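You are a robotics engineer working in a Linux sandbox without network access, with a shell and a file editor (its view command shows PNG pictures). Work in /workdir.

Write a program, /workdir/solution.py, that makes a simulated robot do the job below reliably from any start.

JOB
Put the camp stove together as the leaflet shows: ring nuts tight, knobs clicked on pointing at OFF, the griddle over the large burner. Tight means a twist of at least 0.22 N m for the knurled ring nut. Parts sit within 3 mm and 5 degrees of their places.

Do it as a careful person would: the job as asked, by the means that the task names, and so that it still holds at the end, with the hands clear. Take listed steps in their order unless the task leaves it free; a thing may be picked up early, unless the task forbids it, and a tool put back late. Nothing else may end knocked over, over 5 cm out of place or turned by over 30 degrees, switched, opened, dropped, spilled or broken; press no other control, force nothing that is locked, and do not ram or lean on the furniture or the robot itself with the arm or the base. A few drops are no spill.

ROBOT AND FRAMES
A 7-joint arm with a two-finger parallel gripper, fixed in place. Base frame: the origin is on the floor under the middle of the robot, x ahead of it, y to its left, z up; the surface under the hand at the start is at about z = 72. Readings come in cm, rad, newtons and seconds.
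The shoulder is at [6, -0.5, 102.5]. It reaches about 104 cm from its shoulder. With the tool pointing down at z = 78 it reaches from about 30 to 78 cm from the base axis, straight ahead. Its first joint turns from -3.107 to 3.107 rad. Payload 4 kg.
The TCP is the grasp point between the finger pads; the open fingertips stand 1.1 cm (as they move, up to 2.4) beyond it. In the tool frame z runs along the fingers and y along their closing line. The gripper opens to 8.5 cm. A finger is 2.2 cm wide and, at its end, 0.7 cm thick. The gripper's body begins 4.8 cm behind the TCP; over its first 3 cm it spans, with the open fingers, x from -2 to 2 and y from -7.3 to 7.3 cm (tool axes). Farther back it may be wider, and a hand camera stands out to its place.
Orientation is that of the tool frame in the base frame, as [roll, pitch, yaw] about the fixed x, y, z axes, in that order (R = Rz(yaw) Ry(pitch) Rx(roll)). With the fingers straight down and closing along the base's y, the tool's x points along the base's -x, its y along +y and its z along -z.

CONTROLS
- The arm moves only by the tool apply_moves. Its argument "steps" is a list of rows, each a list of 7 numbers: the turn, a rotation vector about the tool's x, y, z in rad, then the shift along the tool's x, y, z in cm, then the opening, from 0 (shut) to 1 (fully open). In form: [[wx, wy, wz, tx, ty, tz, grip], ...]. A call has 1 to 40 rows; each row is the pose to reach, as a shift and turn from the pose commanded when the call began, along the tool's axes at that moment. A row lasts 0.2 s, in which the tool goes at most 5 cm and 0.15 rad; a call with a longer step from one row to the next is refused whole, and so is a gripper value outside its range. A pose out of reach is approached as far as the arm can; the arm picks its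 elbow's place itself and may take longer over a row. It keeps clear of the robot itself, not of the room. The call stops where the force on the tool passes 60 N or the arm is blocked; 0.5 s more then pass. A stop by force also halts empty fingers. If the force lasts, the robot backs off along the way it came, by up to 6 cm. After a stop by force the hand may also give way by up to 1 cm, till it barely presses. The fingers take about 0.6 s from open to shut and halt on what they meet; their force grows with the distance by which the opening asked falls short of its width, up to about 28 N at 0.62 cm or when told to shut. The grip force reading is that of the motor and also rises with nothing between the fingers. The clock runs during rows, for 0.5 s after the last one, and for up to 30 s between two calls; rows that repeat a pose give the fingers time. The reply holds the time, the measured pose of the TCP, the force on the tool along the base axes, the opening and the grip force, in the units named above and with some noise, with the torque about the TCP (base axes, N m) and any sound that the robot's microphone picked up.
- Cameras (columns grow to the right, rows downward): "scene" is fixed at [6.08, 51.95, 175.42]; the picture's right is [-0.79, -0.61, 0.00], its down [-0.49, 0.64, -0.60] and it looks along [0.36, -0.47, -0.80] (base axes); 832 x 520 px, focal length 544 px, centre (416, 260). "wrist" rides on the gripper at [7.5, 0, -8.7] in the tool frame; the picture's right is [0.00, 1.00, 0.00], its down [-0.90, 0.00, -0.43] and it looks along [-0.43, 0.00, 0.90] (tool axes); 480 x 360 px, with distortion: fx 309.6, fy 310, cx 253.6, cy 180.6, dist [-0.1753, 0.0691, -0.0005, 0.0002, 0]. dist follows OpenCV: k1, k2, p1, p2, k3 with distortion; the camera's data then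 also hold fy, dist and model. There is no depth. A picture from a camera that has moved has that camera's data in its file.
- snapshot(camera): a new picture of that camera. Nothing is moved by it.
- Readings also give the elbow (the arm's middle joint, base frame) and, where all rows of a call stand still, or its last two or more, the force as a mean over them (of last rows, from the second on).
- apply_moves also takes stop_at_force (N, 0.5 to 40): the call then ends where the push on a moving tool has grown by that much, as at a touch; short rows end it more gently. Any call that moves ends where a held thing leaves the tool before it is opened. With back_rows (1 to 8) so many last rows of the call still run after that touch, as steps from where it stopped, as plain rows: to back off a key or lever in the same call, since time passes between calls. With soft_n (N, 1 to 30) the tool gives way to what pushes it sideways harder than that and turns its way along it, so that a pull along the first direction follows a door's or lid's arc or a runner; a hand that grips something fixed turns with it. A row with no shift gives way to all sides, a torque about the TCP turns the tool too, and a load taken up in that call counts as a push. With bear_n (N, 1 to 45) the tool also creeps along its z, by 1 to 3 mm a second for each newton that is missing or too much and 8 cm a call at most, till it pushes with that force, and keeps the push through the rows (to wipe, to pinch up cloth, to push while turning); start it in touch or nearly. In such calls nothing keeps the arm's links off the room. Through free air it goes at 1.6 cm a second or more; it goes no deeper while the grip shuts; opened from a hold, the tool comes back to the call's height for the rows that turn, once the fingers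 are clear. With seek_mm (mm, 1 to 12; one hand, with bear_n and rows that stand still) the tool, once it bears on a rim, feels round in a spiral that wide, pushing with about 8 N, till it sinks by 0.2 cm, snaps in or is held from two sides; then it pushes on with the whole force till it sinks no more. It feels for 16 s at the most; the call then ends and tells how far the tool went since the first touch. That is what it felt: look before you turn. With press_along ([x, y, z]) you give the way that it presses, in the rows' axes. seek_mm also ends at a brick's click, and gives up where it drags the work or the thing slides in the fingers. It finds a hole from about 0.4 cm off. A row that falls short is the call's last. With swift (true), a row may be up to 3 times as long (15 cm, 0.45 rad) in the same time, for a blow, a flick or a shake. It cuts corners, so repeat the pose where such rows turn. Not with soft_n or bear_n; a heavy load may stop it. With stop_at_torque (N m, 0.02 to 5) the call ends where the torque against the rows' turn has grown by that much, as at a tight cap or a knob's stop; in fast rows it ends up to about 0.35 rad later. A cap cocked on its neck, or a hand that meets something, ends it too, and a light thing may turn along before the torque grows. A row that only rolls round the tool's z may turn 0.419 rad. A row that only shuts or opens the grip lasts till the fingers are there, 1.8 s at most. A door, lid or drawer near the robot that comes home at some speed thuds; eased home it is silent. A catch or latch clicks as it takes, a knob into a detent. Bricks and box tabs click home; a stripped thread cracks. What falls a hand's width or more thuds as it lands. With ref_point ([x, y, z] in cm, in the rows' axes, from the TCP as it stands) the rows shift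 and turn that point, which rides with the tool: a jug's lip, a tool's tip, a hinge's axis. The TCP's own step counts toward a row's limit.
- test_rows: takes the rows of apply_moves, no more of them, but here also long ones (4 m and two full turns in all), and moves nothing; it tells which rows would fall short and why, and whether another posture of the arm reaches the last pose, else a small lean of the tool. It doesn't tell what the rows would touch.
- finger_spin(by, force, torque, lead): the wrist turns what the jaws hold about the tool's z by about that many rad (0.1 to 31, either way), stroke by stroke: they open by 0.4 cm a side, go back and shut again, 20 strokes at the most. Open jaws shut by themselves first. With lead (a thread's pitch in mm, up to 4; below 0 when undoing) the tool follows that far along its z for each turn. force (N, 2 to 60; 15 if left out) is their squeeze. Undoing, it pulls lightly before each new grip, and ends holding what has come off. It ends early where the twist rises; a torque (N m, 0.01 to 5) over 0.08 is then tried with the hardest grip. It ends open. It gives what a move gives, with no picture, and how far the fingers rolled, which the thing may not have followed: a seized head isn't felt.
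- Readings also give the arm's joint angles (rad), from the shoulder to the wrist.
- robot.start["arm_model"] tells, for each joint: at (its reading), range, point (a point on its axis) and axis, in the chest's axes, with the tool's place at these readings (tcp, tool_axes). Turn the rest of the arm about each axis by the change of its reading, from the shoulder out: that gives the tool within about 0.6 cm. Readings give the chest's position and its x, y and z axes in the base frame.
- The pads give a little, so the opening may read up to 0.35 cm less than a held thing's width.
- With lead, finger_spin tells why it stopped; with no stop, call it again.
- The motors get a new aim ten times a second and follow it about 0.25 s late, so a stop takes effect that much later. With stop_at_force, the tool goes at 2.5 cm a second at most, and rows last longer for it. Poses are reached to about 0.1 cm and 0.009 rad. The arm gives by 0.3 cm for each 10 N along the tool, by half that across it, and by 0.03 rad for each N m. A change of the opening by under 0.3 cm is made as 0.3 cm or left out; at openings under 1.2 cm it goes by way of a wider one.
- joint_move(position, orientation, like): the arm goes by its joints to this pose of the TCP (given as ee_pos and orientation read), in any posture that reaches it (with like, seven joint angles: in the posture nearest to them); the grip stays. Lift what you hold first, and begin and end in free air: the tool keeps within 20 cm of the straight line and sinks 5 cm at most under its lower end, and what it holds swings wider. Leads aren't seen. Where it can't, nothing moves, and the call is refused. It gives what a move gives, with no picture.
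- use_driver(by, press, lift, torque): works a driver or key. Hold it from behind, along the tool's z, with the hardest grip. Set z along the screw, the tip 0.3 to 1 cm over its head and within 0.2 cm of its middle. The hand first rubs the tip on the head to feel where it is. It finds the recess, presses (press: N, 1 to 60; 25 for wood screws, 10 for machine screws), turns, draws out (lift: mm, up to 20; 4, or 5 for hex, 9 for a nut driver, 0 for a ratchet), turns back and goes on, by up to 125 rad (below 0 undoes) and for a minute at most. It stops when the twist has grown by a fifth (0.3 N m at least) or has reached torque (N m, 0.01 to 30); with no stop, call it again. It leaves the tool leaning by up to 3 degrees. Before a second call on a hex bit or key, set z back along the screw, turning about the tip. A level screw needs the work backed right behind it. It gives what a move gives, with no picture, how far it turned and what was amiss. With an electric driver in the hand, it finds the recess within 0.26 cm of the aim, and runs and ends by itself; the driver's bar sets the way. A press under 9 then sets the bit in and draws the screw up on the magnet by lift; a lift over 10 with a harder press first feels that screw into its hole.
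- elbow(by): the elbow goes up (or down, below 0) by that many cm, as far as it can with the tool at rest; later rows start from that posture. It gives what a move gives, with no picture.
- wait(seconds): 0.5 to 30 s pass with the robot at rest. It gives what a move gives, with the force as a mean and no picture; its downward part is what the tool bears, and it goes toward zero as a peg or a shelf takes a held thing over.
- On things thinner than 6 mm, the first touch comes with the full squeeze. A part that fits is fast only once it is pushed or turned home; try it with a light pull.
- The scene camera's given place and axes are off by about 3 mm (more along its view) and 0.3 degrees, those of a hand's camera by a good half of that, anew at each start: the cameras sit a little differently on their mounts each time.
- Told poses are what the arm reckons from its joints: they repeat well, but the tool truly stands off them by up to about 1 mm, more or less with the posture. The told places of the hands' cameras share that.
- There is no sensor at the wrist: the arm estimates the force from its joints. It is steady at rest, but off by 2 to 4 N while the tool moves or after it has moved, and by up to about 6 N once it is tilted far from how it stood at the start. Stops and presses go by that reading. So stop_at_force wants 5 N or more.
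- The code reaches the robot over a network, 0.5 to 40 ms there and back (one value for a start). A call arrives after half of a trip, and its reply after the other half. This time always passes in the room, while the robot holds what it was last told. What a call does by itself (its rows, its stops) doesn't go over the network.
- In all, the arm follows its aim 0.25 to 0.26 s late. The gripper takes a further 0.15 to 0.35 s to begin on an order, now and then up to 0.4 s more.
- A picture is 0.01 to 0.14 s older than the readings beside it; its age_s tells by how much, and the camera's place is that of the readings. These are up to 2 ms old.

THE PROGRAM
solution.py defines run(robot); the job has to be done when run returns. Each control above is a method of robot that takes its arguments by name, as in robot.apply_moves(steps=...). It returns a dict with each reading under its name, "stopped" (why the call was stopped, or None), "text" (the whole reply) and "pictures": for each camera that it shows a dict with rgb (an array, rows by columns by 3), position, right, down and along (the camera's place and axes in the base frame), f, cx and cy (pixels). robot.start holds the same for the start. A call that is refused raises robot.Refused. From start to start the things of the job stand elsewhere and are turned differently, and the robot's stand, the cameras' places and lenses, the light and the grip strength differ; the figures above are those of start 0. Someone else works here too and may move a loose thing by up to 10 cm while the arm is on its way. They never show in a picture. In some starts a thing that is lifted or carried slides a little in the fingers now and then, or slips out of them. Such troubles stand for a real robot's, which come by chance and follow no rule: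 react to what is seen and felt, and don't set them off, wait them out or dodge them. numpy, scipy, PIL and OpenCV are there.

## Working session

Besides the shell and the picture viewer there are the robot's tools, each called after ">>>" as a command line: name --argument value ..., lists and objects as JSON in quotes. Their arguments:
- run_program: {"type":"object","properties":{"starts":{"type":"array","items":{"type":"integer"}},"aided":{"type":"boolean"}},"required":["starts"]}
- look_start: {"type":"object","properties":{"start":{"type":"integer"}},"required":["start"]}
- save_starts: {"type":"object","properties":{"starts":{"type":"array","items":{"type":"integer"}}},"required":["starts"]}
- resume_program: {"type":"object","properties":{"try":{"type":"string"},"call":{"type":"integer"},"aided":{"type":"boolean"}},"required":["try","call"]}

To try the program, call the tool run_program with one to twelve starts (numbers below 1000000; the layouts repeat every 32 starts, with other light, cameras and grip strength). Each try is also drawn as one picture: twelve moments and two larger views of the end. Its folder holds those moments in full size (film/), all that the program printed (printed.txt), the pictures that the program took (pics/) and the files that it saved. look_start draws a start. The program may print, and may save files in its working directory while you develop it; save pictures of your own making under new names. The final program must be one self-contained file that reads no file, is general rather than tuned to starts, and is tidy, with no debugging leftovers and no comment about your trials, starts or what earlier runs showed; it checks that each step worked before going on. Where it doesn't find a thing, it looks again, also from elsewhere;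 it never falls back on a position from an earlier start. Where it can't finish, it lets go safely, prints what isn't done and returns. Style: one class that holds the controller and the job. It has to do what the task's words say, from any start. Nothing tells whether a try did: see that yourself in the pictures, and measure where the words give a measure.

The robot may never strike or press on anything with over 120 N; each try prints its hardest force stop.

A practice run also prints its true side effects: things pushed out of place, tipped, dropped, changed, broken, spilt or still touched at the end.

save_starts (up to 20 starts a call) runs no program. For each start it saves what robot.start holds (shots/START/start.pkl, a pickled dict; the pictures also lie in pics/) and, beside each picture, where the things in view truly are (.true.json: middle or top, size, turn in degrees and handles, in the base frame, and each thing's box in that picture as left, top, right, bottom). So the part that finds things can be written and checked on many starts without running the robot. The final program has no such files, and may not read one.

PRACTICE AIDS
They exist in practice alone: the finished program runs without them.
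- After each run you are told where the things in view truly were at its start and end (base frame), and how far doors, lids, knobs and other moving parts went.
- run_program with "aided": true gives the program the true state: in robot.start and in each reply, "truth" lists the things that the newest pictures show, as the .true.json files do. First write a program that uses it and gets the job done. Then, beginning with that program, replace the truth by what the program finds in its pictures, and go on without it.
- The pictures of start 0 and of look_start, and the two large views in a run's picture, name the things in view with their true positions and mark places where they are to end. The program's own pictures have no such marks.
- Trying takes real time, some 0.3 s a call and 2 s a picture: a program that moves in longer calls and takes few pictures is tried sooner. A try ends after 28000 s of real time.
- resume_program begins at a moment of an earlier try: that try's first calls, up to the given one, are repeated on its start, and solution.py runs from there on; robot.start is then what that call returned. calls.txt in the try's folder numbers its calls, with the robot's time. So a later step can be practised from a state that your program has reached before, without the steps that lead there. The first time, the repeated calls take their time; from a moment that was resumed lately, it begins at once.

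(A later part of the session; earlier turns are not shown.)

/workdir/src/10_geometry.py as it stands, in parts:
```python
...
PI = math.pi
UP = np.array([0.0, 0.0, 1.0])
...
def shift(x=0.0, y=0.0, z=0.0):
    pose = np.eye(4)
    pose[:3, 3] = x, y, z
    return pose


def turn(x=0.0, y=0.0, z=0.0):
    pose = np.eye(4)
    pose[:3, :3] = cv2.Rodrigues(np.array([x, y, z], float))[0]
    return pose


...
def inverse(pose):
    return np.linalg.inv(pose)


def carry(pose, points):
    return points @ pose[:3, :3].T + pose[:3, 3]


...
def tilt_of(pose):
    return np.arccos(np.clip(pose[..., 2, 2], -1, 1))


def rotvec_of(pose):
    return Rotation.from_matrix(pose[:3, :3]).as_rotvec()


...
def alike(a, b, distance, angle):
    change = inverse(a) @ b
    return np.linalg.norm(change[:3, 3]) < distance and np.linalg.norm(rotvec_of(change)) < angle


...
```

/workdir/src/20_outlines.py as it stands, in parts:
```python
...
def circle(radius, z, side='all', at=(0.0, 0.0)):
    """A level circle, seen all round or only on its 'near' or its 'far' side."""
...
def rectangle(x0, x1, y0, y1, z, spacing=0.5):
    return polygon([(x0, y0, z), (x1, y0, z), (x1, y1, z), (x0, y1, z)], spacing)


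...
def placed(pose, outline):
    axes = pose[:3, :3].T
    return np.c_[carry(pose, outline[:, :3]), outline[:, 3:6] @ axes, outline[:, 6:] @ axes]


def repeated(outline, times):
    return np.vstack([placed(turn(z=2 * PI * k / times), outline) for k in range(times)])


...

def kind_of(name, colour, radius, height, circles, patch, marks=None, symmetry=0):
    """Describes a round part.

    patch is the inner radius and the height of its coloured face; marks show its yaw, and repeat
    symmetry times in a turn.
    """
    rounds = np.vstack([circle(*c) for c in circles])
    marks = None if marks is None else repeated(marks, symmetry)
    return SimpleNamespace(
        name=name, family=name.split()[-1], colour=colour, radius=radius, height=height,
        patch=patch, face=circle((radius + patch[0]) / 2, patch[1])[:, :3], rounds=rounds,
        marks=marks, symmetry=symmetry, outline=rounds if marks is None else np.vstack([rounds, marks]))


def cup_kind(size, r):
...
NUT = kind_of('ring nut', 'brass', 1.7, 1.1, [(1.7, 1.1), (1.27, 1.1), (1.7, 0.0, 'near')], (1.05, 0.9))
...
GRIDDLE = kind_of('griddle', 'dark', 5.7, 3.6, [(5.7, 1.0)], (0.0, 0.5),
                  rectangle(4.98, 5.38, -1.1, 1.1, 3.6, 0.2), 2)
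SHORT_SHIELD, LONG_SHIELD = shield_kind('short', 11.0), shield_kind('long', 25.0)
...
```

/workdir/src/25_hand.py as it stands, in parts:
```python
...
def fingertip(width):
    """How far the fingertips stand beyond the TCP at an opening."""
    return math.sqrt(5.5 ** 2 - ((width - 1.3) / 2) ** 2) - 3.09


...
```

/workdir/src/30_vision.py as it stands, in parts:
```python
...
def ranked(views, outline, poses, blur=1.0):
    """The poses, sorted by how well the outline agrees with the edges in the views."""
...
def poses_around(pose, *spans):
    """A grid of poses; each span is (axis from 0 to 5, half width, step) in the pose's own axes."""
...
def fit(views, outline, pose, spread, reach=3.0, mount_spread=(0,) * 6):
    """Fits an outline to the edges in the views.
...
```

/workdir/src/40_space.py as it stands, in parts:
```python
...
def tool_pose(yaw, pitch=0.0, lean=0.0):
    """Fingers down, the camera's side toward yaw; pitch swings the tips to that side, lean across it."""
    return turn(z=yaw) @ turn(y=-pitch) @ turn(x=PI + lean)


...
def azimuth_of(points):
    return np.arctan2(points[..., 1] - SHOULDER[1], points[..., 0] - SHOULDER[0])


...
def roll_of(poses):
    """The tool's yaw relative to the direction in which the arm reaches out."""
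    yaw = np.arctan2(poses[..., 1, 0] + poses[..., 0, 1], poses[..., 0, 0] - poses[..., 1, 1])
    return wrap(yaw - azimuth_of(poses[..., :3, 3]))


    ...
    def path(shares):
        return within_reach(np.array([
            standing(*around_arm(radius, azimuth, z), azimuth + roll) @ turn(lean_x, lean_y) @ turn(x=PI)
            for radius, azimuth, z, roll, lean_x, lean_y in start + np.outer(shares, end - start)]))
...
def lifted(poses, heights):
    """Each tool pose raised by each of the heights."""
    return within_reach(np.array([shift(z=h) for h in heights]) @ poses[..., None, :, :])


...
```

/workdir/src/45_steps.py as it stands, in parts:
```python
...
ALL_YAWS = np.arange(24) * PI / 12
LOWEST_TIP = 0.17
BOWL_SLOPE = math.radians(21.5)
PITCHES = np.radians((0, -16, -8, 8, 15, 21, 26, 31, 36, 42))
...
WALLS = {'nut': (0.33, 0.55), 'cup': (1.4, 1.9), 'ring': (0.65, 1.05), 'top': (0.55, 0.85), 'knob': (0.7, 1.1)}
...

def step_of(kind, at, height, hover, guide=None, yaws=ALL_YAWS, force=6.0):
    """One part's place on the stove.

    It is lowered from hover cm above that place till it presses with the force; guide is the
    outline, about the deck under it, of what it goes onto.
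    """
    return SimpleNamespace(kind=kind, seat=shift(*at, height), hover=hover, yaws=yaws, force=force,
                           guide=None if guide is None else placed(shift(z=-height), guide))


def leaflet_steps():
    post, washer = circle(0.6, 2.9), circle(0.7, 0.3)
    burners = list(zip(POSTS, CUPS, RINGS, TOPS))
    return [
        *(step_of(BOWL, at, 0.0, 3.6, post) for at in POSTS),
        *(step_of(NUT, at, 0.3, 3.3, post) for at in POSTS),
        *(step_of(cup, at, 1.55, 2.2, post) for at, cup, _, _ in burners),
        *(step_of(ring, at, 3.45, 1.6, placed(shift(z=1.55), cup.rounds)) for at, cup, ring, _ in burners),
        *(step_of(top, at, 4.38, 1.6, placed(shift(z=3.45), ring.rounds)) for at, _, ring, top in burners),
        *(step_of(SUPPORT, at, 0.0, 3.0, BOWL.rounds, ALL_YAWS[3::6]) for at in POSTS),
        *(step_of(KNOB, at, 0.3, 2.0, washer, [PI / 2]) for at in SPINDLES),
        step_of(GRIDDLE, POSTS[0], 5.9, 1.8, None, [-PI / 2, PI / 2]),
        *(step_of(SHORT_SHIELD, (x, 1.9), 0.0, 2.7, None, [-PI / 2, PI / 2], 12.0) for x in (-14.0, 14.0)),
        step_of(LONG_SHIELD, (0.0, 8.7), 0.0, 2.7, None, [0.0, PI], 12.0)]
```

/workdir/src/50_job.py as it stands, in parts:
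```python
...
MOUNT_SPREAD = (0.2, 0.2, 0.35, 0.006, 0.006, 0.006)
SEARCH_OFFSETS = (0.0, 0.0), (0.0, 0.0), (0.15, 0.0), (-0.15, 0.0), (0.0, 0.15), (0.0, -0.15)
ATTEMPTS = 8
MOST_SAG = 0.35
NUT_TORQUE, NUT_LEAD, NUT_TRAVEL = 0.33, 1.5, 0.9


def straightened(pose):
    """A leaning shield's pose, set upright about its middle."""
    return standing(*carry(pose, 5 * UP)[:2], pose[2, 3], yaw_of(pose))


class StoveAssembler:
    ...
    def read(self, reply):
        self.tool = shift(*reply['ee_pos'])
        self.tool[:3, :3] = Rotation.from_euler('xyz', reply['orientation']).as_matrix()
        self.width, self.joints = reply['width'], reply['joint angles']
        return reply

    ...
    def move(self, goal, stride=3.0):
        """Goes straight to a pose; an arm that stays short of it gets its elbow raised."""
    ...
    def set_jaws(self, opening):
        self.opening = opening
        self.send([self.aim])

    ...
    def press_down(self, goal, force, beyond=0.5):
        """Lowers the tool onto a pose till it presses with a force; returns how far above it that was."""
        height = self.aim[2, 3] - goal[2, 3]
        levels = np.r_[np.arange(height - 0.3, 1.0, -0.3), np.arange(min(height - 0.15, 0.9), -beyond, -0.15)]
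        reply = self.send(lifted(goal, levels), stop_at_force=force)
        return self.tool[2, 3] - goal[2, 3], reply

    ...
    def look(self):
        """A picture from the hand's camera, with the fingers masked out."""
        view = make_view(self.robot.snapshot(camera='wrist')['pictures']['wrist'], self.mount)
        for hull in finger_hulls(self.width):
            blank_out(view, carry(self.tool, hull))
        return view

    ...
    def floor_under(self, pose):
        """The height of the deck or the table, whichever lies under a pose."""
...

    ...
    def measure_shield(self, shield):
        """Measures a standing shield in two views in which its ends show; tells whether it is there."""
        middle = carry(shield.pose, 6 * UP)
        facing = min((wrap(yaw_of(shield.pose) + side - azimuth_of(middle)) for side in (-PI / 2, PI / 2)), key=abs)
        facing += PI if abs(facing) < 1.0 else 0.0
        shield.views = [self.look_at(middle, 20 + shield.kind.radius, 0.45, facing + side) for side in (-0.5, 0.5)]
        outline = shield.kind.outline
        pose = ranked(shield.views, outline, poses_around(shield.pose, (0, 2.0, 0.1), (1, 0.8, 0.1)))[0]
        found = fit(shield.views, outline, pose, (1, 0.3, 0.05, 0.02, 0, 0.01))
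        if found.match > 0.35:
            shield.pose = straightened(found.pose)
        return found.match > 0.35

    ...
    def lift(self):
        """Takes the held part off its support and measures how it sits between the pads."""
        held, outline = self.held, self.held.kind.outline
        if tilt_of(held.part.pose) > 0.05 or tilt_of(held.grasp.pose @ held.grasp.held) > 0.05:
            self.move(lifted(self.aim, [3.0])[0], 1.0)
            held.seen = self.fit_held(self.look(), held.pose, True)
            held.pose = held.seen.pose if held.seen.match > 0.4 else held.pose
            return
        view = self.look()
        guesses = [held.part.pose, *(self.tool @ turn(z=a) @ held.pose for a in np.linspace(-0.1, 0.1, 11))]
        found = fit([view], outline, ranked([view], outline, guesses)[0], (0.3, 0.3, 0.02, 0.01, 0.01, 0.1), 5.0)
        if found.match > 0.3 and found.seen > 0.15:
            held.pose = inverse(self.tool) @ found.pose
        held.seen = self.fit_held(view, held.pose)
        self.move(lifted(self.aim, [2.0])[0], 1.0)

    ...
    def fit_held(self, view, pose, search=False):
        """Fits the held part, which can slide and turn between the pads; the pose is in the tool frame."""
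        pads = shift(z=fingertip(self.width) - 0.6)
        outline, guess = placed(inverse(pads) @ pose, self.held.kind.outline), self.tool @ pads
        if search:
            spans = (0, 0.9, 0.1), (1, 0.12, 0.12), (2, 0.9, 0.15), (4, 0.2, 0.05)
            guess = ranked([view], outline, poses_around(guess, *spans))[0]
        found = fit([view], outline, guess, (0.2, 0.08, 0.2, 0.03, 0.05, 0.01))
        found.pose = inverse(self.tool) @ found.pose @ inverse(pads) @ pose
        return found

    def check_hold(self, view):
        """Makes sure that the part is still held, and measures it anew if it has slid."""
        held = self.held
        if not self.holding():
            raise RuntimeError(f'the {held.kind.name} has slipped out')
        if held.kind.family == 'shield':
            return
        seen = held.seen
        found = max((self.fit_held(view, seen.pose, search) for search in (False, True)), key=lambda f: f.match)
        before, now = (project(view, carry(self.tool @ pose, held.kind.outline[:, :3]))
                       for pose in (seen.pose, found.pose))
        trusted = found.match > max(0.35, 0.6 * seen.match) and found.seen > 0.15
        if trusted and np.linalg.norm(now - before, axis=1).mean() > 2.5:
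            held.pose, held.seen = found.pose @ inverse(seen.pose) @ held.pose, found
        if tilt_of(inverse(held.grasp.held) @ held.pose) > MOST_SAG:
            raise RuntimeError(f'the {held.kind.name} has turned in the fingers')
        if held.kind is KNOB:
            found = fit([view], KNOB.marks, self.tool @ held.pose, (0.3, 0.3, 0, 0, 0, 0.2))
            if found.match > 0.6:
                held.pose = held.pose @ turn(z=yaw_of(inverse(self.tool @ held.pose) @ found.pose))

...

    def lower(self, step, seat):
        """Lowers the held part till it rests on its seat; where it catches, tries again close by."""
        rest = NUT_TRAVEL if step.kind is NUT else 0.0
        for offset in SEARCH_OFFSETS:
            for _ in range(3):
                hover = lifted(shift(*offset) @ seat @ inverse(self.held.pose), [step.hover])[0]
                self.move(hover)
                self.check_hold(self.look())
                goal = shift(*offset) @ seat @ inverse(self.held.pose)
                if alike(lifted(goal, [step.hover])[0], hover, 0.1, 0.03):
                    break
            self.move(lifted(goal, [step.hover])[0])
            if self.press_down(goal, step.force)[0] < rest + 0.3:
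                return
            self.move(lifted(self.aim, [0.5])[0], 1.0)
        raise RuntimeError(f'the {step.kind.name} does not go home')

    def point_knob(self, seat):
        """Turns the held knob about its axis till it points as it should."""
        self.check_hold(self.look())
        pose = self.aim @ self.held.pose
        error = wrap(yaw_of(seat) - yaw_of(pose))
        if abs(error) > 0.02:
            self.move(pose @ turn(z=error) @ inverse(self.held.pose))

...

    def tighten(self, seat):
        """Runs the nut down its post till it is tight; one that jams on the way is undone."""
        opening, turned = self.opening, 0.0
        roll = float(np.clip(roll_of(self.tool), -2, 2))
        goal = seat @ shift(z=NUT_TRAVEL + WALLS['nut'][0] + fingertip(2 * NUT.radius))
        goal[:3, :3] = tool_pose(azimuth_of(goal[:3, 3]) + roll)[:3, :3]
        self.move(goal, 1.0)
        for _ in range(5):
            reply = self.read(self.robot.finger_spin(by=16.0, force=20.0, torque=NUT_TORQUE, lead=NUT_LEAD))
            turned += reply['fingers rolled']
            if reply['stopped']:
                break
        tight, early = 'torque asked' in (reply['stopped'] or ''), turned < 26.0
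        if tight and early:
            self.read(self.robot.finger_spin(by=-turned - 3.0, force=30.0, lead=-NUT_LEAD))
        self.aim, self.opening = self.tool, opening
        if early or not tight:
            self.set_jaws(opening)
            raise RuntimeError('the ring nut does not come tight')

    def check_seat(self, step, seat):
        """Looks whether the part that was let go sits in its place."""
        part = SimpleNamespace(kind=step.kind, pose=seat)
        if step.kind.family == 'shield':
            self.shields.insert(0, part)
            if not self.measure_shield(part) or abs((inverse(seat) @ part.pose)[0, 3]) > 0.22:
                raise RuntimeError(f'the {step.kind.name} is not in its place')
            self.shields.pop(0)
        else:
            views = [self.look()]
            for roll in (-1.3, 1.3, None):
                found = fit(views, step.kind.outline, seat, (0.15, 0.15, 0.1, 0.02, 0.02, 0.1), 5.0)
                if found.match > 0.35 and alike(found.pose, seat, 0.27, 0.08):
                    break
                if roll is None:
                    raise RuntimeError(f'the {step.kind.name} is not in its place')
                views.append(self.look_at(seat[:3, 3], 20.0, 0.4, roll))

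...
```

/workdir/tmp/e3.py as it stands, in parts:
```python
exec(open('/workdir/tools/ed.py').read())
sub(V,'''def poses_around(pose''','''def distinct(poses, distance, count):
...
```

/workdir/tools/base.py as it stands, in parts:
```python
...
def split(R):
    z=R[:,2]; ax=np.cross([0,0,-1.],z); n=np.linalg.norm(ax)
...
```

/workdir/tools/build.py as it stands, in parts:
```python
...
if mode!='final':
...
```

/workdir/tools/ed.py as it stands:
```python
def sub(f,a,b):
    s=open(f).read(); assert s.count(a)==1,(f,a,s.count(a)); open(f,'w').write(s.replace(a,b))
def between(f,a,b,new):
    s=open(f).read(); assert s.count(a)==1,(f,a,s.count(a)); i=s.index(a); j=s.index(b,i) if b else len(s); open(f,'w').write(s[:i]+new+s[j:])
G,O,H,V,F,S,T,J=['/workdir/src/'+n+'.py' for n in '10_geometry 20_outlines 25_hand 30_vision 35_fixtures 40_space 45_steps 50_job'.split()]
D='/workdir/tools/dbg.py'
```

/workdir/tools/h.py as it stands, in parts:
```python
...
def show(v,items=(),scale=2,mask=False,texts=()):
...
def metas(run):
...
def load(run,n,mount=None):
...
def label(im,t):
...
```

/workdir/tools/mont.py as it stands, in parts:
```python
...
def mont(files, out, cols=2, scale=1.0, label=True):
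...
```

```bash
cd /workdir; cat > tmp/e.py <<'E'
exec(open('/workdir/tools/ed.py').read())
sub(O,'''    patch is the inner radius and the height of its coloured face; marks show its yaw, and repeat
    symmetry times in a turn.
    """
    rounds = np.vstack([circle(*c) for c in circles])
    marks = None if marks is None else repeated(marks, symmetry)
    return SimpleNamespace(
        name=name, family=name.split()[-1], colour=colour, radius=radius, height=height,
        patch=patch, face=circle((radius + patch[0]) / 2, patch[1])[:, :3], rounds=rounds,
        marks=marks, symmetry=symmetry, outline=rounds if marks is None else np.vstack([rounds, marks]))
''','''    patch is the inner radius and the height of its coloured face; marks show its yaw, and repeat
    symmetry times in a turn; aloft is its outline in the hand, if that differs.
    """
    rounds = np.vstack([circle(*c) for c in circles])
    marks = None if marks is None else repeated(marks, symmetry)
    outline = rounds if marks is None else np.vstack([rounds, marks])
    return SimpleNamespace(
        name=name, family=name.split()[-1], colour=colour, radius=radius, height=height,
        patch=patch, face=circle((radius + patch[0]) / 2, patch[1])[:, :3], rounds=rounds,
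        marks=marks, symmetry=symmetry, outline=outline, aloft=outline if aloft is None else aloft)
''')
sub(O,"patch, marks=None, symmetry=0):","patch, marks=None, symmetry=0, aloft=None):")
sub(O,'''                  rectangle(4.98, 5.38, -1.1, 1.1, 3.6, 0.2), 2)''','''                  rectangle(4.98, 5.38, -1.1, 1.1, 3.6, 0.2), 2,
                  np.vstack([circle(5.7, 1.0), circle(5.7, 0.0, 'near')]))''')
sub(J,"placed(inverse(pads) @ pose, self.held.kind.outline)","placed(inverse(pads) @ pose, self.held.kind.aloft)")
sub(J,"carry(self.tool @ pose, held.kind.outline[:, :3])","carry(self.tool @ pose, held.kind.aloft[:, :3])")
sub(J,"if tilt_of(held.part.pose) > 0.05 or tilt_of(held.grasp.pose @ held.grasp.held) > 0.05:",
      "if held.kind is GRIDDLE or max(tilt_of(held.part.pose), tilt_of(held.grasp.pose @ held.grasp.held)) > 0.05:")
sub(J,"SEARCH_OFFSETS = (0.0, 0.0), (0.0, 0.0), (0.15, 0.0), (-0.15, 0.0), (0.0, 0.15), (0.0, -0.15)",
      "SEARCH_OFFSETS = (0, 0), (0, 0), (0.18, 0), (-0.18, 0), (0, 0.15), (0, -0.15), (0.4, 0), (-0.4, 0)")
between(J,"    def lower(self","    def point_knob",'''    def lower(self, step, seat):
        """Lowers the held part till it rests on its seat; where it catches, tries again close by."""
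        for offset in SEARCH_OFFSETS:
            for _ in range(3):
                hover = lifted(seat @ shift(*offset) @ inverse(self.held.pose), [step.hover])[0]
                self.move(hover)
                self.check_hold(self.look())
                goal = seat @ shift(*offset) @ inverse(self.held.pose)
                if alike(lifted(goal, [step.hover])[0], hover, 0.1, 0.03):
                    break
            self.move(lifted(goal, [step.hover])[0])
            if self.press_down(goal, step.force)[0] < step.slack:
                return
            self.move(lifted(self.aim, [0.5])[0], 1.0)
        raise RuntimeError(f'the {step.kind.name} does not go home')

''')
between(J,"    def tighten(self","    def check_seat",'''    def tighten(self, seat):
        """Runs the nut down its post till it is tight; one that jams on the way is undone."""
        opening, turned, tight = self.opening, 0.0, False
        upright = tool_pose(azimuth_of(seat[:3, 3]) + float(np.clip(roll_of(self.tool), -2, 2)))
        for _ in range(8):
            height = max(NUT_TRAVEL - turned / (2 * PI) * NUT_LEAD / 10, 0.0) + WALLS['nut'][0]
            self.move(shift(*seat[:3, 3]) @ shift(z=height + fingertip(2 * NUT.radius)) @ upright, 1.0)
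            reply = self.read(self.robot.finger_spin(by=12.5, force=20.0, torque=NUT_TORQUE, lead=NUT_LEAD))
            self.aim, turned = self.tool, turned + reply['fingers rolled']
            tight = 'torque asked' in (reply['stopped'] or '')
            if tight:
                break
            if self.width < 2 * NUT.radius + 0.5:
                self.set_jaws(opening)
        jammed = tight and turned < NUT_TRAVEL / NUT_LEAD * 10 * 2 * PI * 0.7
        if jammed:
            self.read(self.robot.finger_spin(by=-turned - 3.0, force=30.0, lead=-NUT_LEAD))
            self.aim = self.tool
        if jammed or not tight:
            self.set_jaws(opening)
            raise RuntimeError('the ring nut does not come tight')

''')
sub(J,"NUT_TORQUE, NUT_LEAD, NUT_TRAVEL = 0.33, 1.5, 0.9\n","NUT_TORQUE, NUT_LEAD = 0.33, 1.5\n")
sub(T,"BOWL_SLOPE = math","NUT_TRAVEL = 0.9\nBOWL_SLOPE = math")
between(T,"def step_of(","def leaflet_steps",'''def step_of(kind, at, height, hover, guide=None, yaws=ALL_YAWS, force=6.0, slack=0.3):
    """One part's place on the stove.

    It is lowered from hover cm above that place till it presses with the force, and has gone in
    if that is within slack; guide is the outline, about the deck under it, of what it goes onto.
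    """
    return SimpleNamespace(kind=kind, seat=shift(*at, height), hover=hover, yaws=yaws, force=force, slack=slack,
                           guide=None if guide is None else placed(shift(z=-height), guide))


''')
sub(T,"step_of(NUT, at, 0.3, 3.3, post)","step_of(NUT, at, 0.3, 3.3, post, slack=NUT_TRAVEL + 0.3)")
sub(T,"[-PI / 2, PI / 2], 12.0)","[-PI / 2, PI / 2], 12.0, 1.2)")
sub(T,"[0.0, PI], 12.0)","[0.0, PI], 12.0, 1.2)")
sub(J,"found = fit(shield.views, outline, pose, (1, 0.3, 0.05, 0.02, 0, 0.01))","found = fit(shield.views, outline, pose, (1, 0.3, 0.3, 0.02, 0, 0.01))")
sub(J,"pose = ranked(shield.views, outline, poses_around(shield.pose, (0, 2.0, 0.1), (1, 0.8, 0.1)))[0]",
 "poses = poses_around(shield.pose, (0, 2.0, 0.1), (1, 0.8, 0.1), (2, 1.2, 0.3))\n        pose = ranked(shield.views, outline, poses[poses[:, 2, 3] > self.floor_under(shield.pose) - 0.2])[0]")
sub(J,"abs((inverse(seat) @ part.pose)[0, 3]) > 0.22:","np.abs((inverse(seat) @ part.pose)[[0, 2], 3]).max() > 0.24:")
E
python3 tmp/e.py; cat > tmp/sh.py <<'E'
exec(open('/workdir/tools/h.py').read())
for run in sorted(os.path.basename(p) for p in glob.glob('/workdir/runs/022*')):
    M=metas(run); ks=[k for k in M if 'measure_shield' in M[k]['where']]
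    for a,b in zip(ks[::2],ks[1::2]):
        va,vb=load(run,a),load(run,b); j=va.job
        c=va.pose[:3,3]+va.pose[:3,2]*27
        sh=min(j.shields,key=lambda s:np.linalg.norm(carry(s.pose,6*UP)-(va.pose[:3,3]+va.pose[:3,2]*(20+s.kind.radius))))
        o=sh.kind.outline
        poses=poses_around(sh.pose,(0,2.0,.1),(1,.8,.1),(2,1.2,.3))
        p=ranked([va,vb],o,poses[poses[:,2,3]>j.floor_under(sh.pose)-.2])[0]
        f=fit([va,vb],o,p,(1,.3,.3,.02,0,.01))
        print(run[-3:],a,sh.kind.name[:5],'seat' if 'check' in va.m['where'] else 'rack',round(f.match,2),(inverse(sh.pose)@straightened(f.pose))[:3,3],np.degrees(rotvec_of(inverse(sh.pose)@f.pose)).round(1))
E
python3 tmp/sh.py
```

```text
129 349 short rack 0.92 [-0.09  0.56 -0.79] [ 0.2 -0.   0.2]
129 370 short seat 0.94 [0.04 0.21 0.49] [-0.  -0.  -0.1]
129 374 short rack 0.94 [-0.02  0.02  0.47] [ 0.1 -0.  -0.1]
129 395 short seat 0.92 [ 0.01 -0.28  0.5 ] [-0.1  0.  -0. ]
129 399 long  rack 0.92 [-0.04  0.13  0.33] [-0.   0.   0.6]
129 420 long  seat 0.84 [-0.04 -0.06  0.29] [-0.  -0.   0.2]
130 345 short rack 0.88 [-0.07  0.37 -0.47] [ 0.1 -0.   0.1]
130 366 short seat 0.83 [0.05 0.26 0.48] [-0. -0. -0.]
130 370 short rack 0.86 [ 0.06  0.55 -0.46] [ 0.2  0.  -0.3]
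130 391 short seat 0.88 [ 0.08 -0.24  0.49] [-0.2  0.   0.2]
130 395 long  rack 0.77 [-0.02  0.67  0.66] [-0.5  0.   0.3]
130 416 long  seat 0.77 [-0.04 -0.51  0.11] [ 0.9 -0.   0.1]
131 438 short rack 0.91 [-0.05 -0.34  0.71] [-0.4 -0.   0. ]
131 458 short seat 0.9 [-0.05  0.23  0.46] [-0. -0. -0.]
131 462 short rack 0.91 [0.05 0.05 0.17] [ 0.2  0.  -0.3]
131 483 short seat 0.88 [ 0.05 -0.24  0.44] [0. 0. 0.]
131 487 long  rack 0.55 [0.01 0.18 0.29] [-0.3 -0.   0. ]
131 508 long  seat 0.87 [-0.06  0.15  0.59] [-0.1 -0.  -0.1]
132 346 short rack 0.77 [-0.27 -0.3   0.66] [-0.4 -0.   0.3]
132 395 short rack 0.31 [-0.94  0.76 -0.49] [-0.1  0.  -0.3]
132 405 short rack 0.36 [-0.91  0.77 -0.34] [ 0.  -0.  -0.3]
133 326 short rack 0.88 [ 0.19 -0.72  0.85] [-0.1 -0.   0. ]
133 347 short seat 0.91 [0.11 0.3  0.18] [-0.3 -0.  -0. ]
133 351 short rack 0.74 [ 0.37  0.11 -0.65] [-0.1  0.  -0. ]
133 372 short seat 0.87 [-0.01  0.19  0.43] [-0.1 -0.  -0. ]
133 376 long  rack 0.89 [ 0.32 -0.03  0.43] [-0.4  0.   0.5]
133 397 long  seat 0.9 [ 0.05 -0.17  0.46] [0.4 0.  0.1]
134 331 short rack 0.83 [-0.22 -0.16  0.55] [-0.7 -0.   0.2]
134 352 short seat 0.82 [0.17 0.34 0.56] [0.2 0.  0.1]
134 356 short rack 0.86 [-0.03  0.57 -0.48] [ 0.1 -0.   0.3]
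134 377 short seat 0.87 [ 0.01 -0.17  0.47] [-0.1  0.  -0.2]
134 381 long  rack 0.6 [-0.25  0.27 -0.24] [-0.3 -0.   0.2]
134 402 long  seat 0.85 [0.07 0.01 0.13] [0.2 0.  0.2]
136 326 short rack 0.9 [ 0.06 -0.32  0.73] [-0.4 -0.  -0.1]
136 347 short seat 0.88 [-0.08  0.26  0.51] [ 0.1  0.  -0. ]
136 351 short rack 0.86 [ 0.14  0.57 -0.78] [ 0.2  0.  -0.2]
136 372 short seat 0.86 [-0.01 -0.32  0.14] [ 0.2  0.  -0. ]
136 376 long  rack 0.54 [0.12 0.24 0.08] [-0.4  0.   0.1]
136 397 long  seat 0.7 [0.01 0.07 0.5 ] [-0.3 -0.   0. ]
```

```bash
cd /workdir; cat > tmp/g.py <<'E'
exec(open('/workdir/tools/h.py').read())
ims=[]
for run,n in (('022_start132',346),('022_start132',348),('022_start132',395),('022_start132',397)):
    v=load(run,n); j=v.job
    ims.append(label(show(v,[placed(s.pose,s.kind.outline[::2]) for s in j.shields],1.6),f'{run} {n}'))
mont(ims,'/workdir/tmp/a.png',2,1)
m=pickle.load(open('/workdir/runs/022_start132/meta.pkl','rb'))
for c in m['calls']:
    if 353<=c[0]<=393 and (c[0]<364 or c[0]>386): print(c[0],c[2],c[3],c[4],c[6],c[7])
E
python3 tmp/g.py
```

```text
353 pick [45.99, 58.86, 85.65] [-3.119, -0.002, -0.782] [2.0, 0.6, 1.6] None
354 pick [46.08, 58.97, 83.54] [-3.124, 0.005, -0.782] [0.5, 1.5, 1.5] None
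355 pick [46.04, 58.93, 83.54] [-3.128, 0.005, -0.782] [0.1, 1.1, 1.9] None
356 pick [46.03, 58.9, 86.84] [-3.124, 0.005, -0.782] [1.3, 1.5, -0.6] None
357 put_on [33.28, 52.82, 95.6] [3.14, 0.0, 0.785] [1.9, 0.4, -1.8] None
359 put_on/lower [33.27, 52.86, 90.27] [3.14, 0.0, 0.785] [0.7, 0.9, 0.7] None
361 put_on/lower [33.26, 52.87, 90.3] [3.14, 0.0, 0.785] [0.7, 1.1, 0.8] None
362 put_on/lower/press_down [33.21, 52.94, 88.04] [3.14, -0.002, 0.785] [2.2, 0.4, 1.2] stopped in row 15: the force on the tool changed by as much as was asked; the commanded pose now lies on the row's line, as far along as the tool got
363 put_on/lower [33.22, 52.86, 88.49] [3.142, -0.002, 0.785] [2.3, 0.7, -1.4] None
387 put_on/lower/press_down [33.23, 52.82, 88.02] [-3.138, 0.002, 0.784] [1.0, 1.7, 1.9] stopped in row 15: the force on the tool changed by as much as was asked; the commanded pose now lies on the row's line, as far along as the tool got
388 put_on/lower [33.25, 52.81, 88.45] [-3.138, 0.002, 0.784] [2.0, 0.9, -0.6] None
389 recover [33.23, 52.83, 91.52] [-3.138, 0.002, 0.784] [1.4, 0.7, -1.3] None
390 recover/set_down [46.08, 58.74, 87.06] [-3.126, -0.002, -0.779] [2.2, 0.8, 1.0] None
391 recover/set_down/press_down [46.15, 58.8, 84.92] [-3.121, -0.002, -0.778] [1.1, 0.0, 1.7] stopped in row 11: the force on the tool changed by as much as was asked; the commanded pose now lies on the row's line, as far along as the tool got
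392 recover/set_down [46.15, 58.9, 84.9] [-3.121, -0.002, -0.778] [2.3, 0.9, 0.7] None
393 recover/set_down [45.62, 58.14, 90.98] [-3.121, -0.002, -0.78] [1.3, 1.3, 0.0] None
```

View /workdir/tmp/a.png

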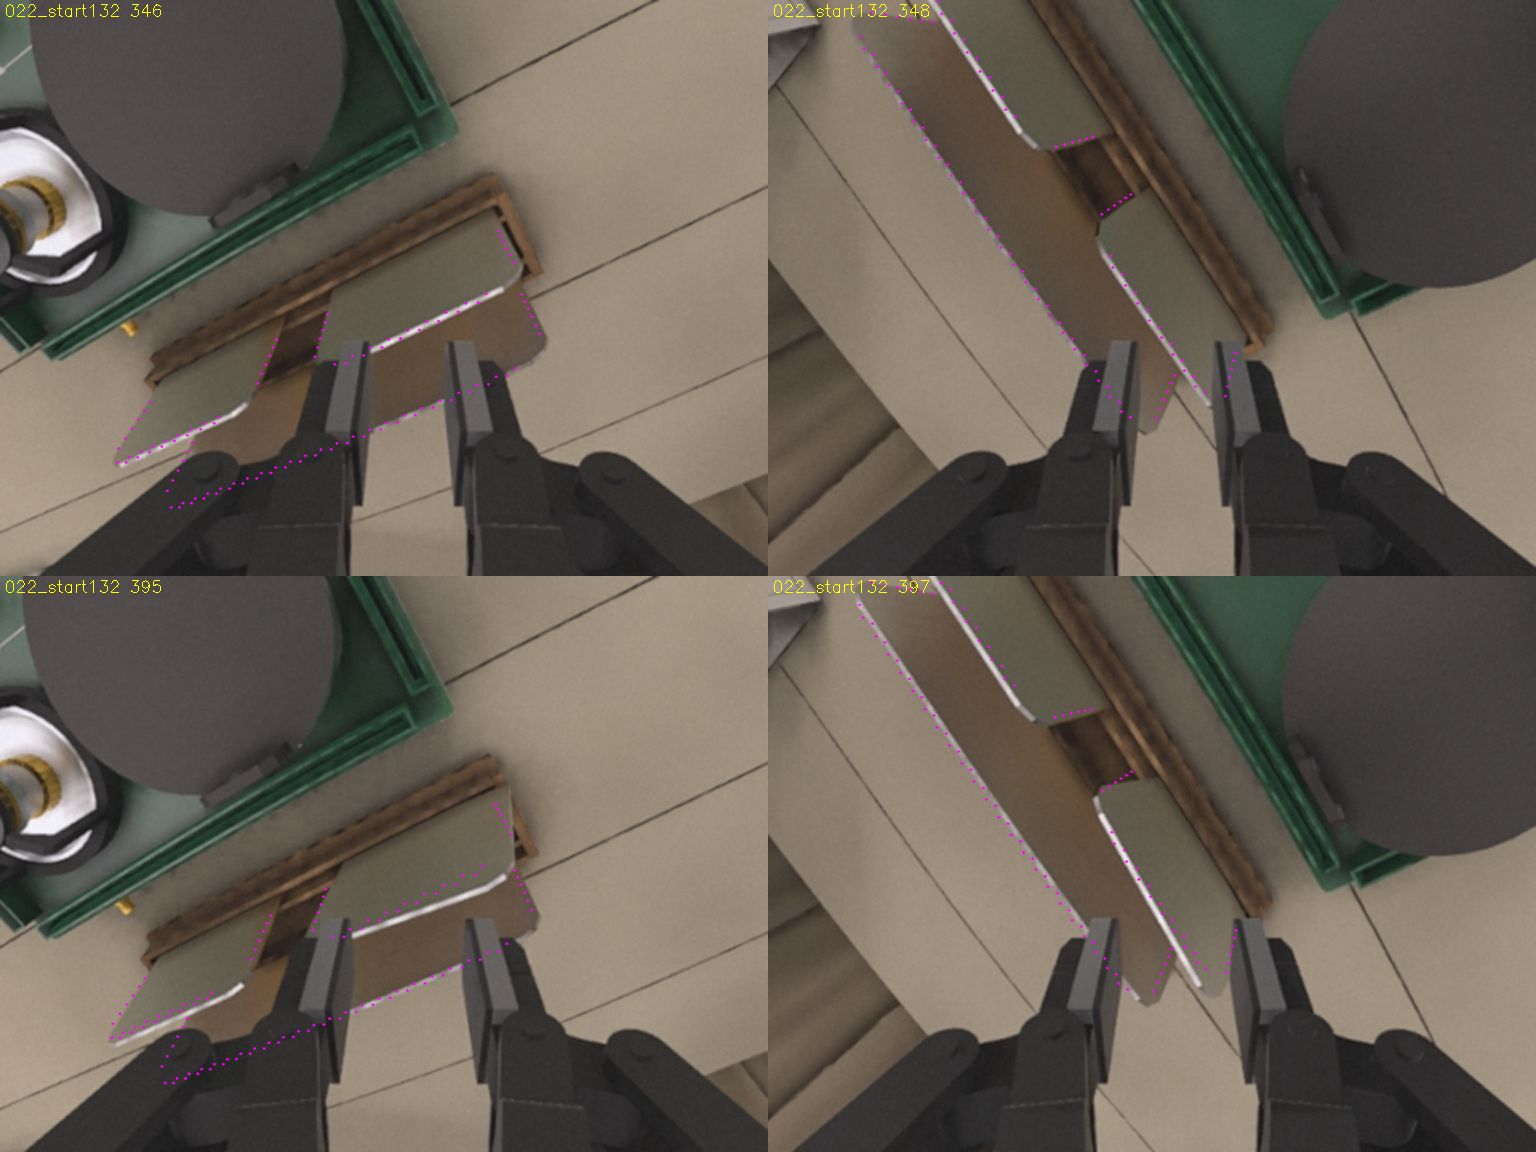

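```bash
cd /workdir; cat > tmp/e.py <<'E'
exec(open('/workdir/tools/ed.py').read())
sub(J,"found = fit(shield.views, outline, pose, (1, 0.3, 0.3, 0.02, 0, 0.01))","found = fit(shield.views, outline, pose, (1, 0.3, 0.05, 0.02, 0, 0.01))")
sub(J,"poses = poses_around(shield.pose, (0, 2.0, 0.1), (1, 0.8, 0.1), (2, 1.2, 0.3))\n        pose = ranked(shield.views, outline, poses[poses[:, 2, 3] > self.floor_under(shield.pose) - 0.2])[0]",
"pose = ranked(shield.views, outline, poses_around(shield.pose, (0, 2.0, 0.1), (1, 0.8, 0.1)))[0]")
sub(J,"np.abs((inverse(seat) @ part.pose)[[0, 2], 3]).max() > 0.24:","abs((inverse(seat) @ part.pose)[0, 3]) > 0.24:")
E
python3 tmp/e.py; python3 tools/build.py dbg
```

```text
(no output)
```

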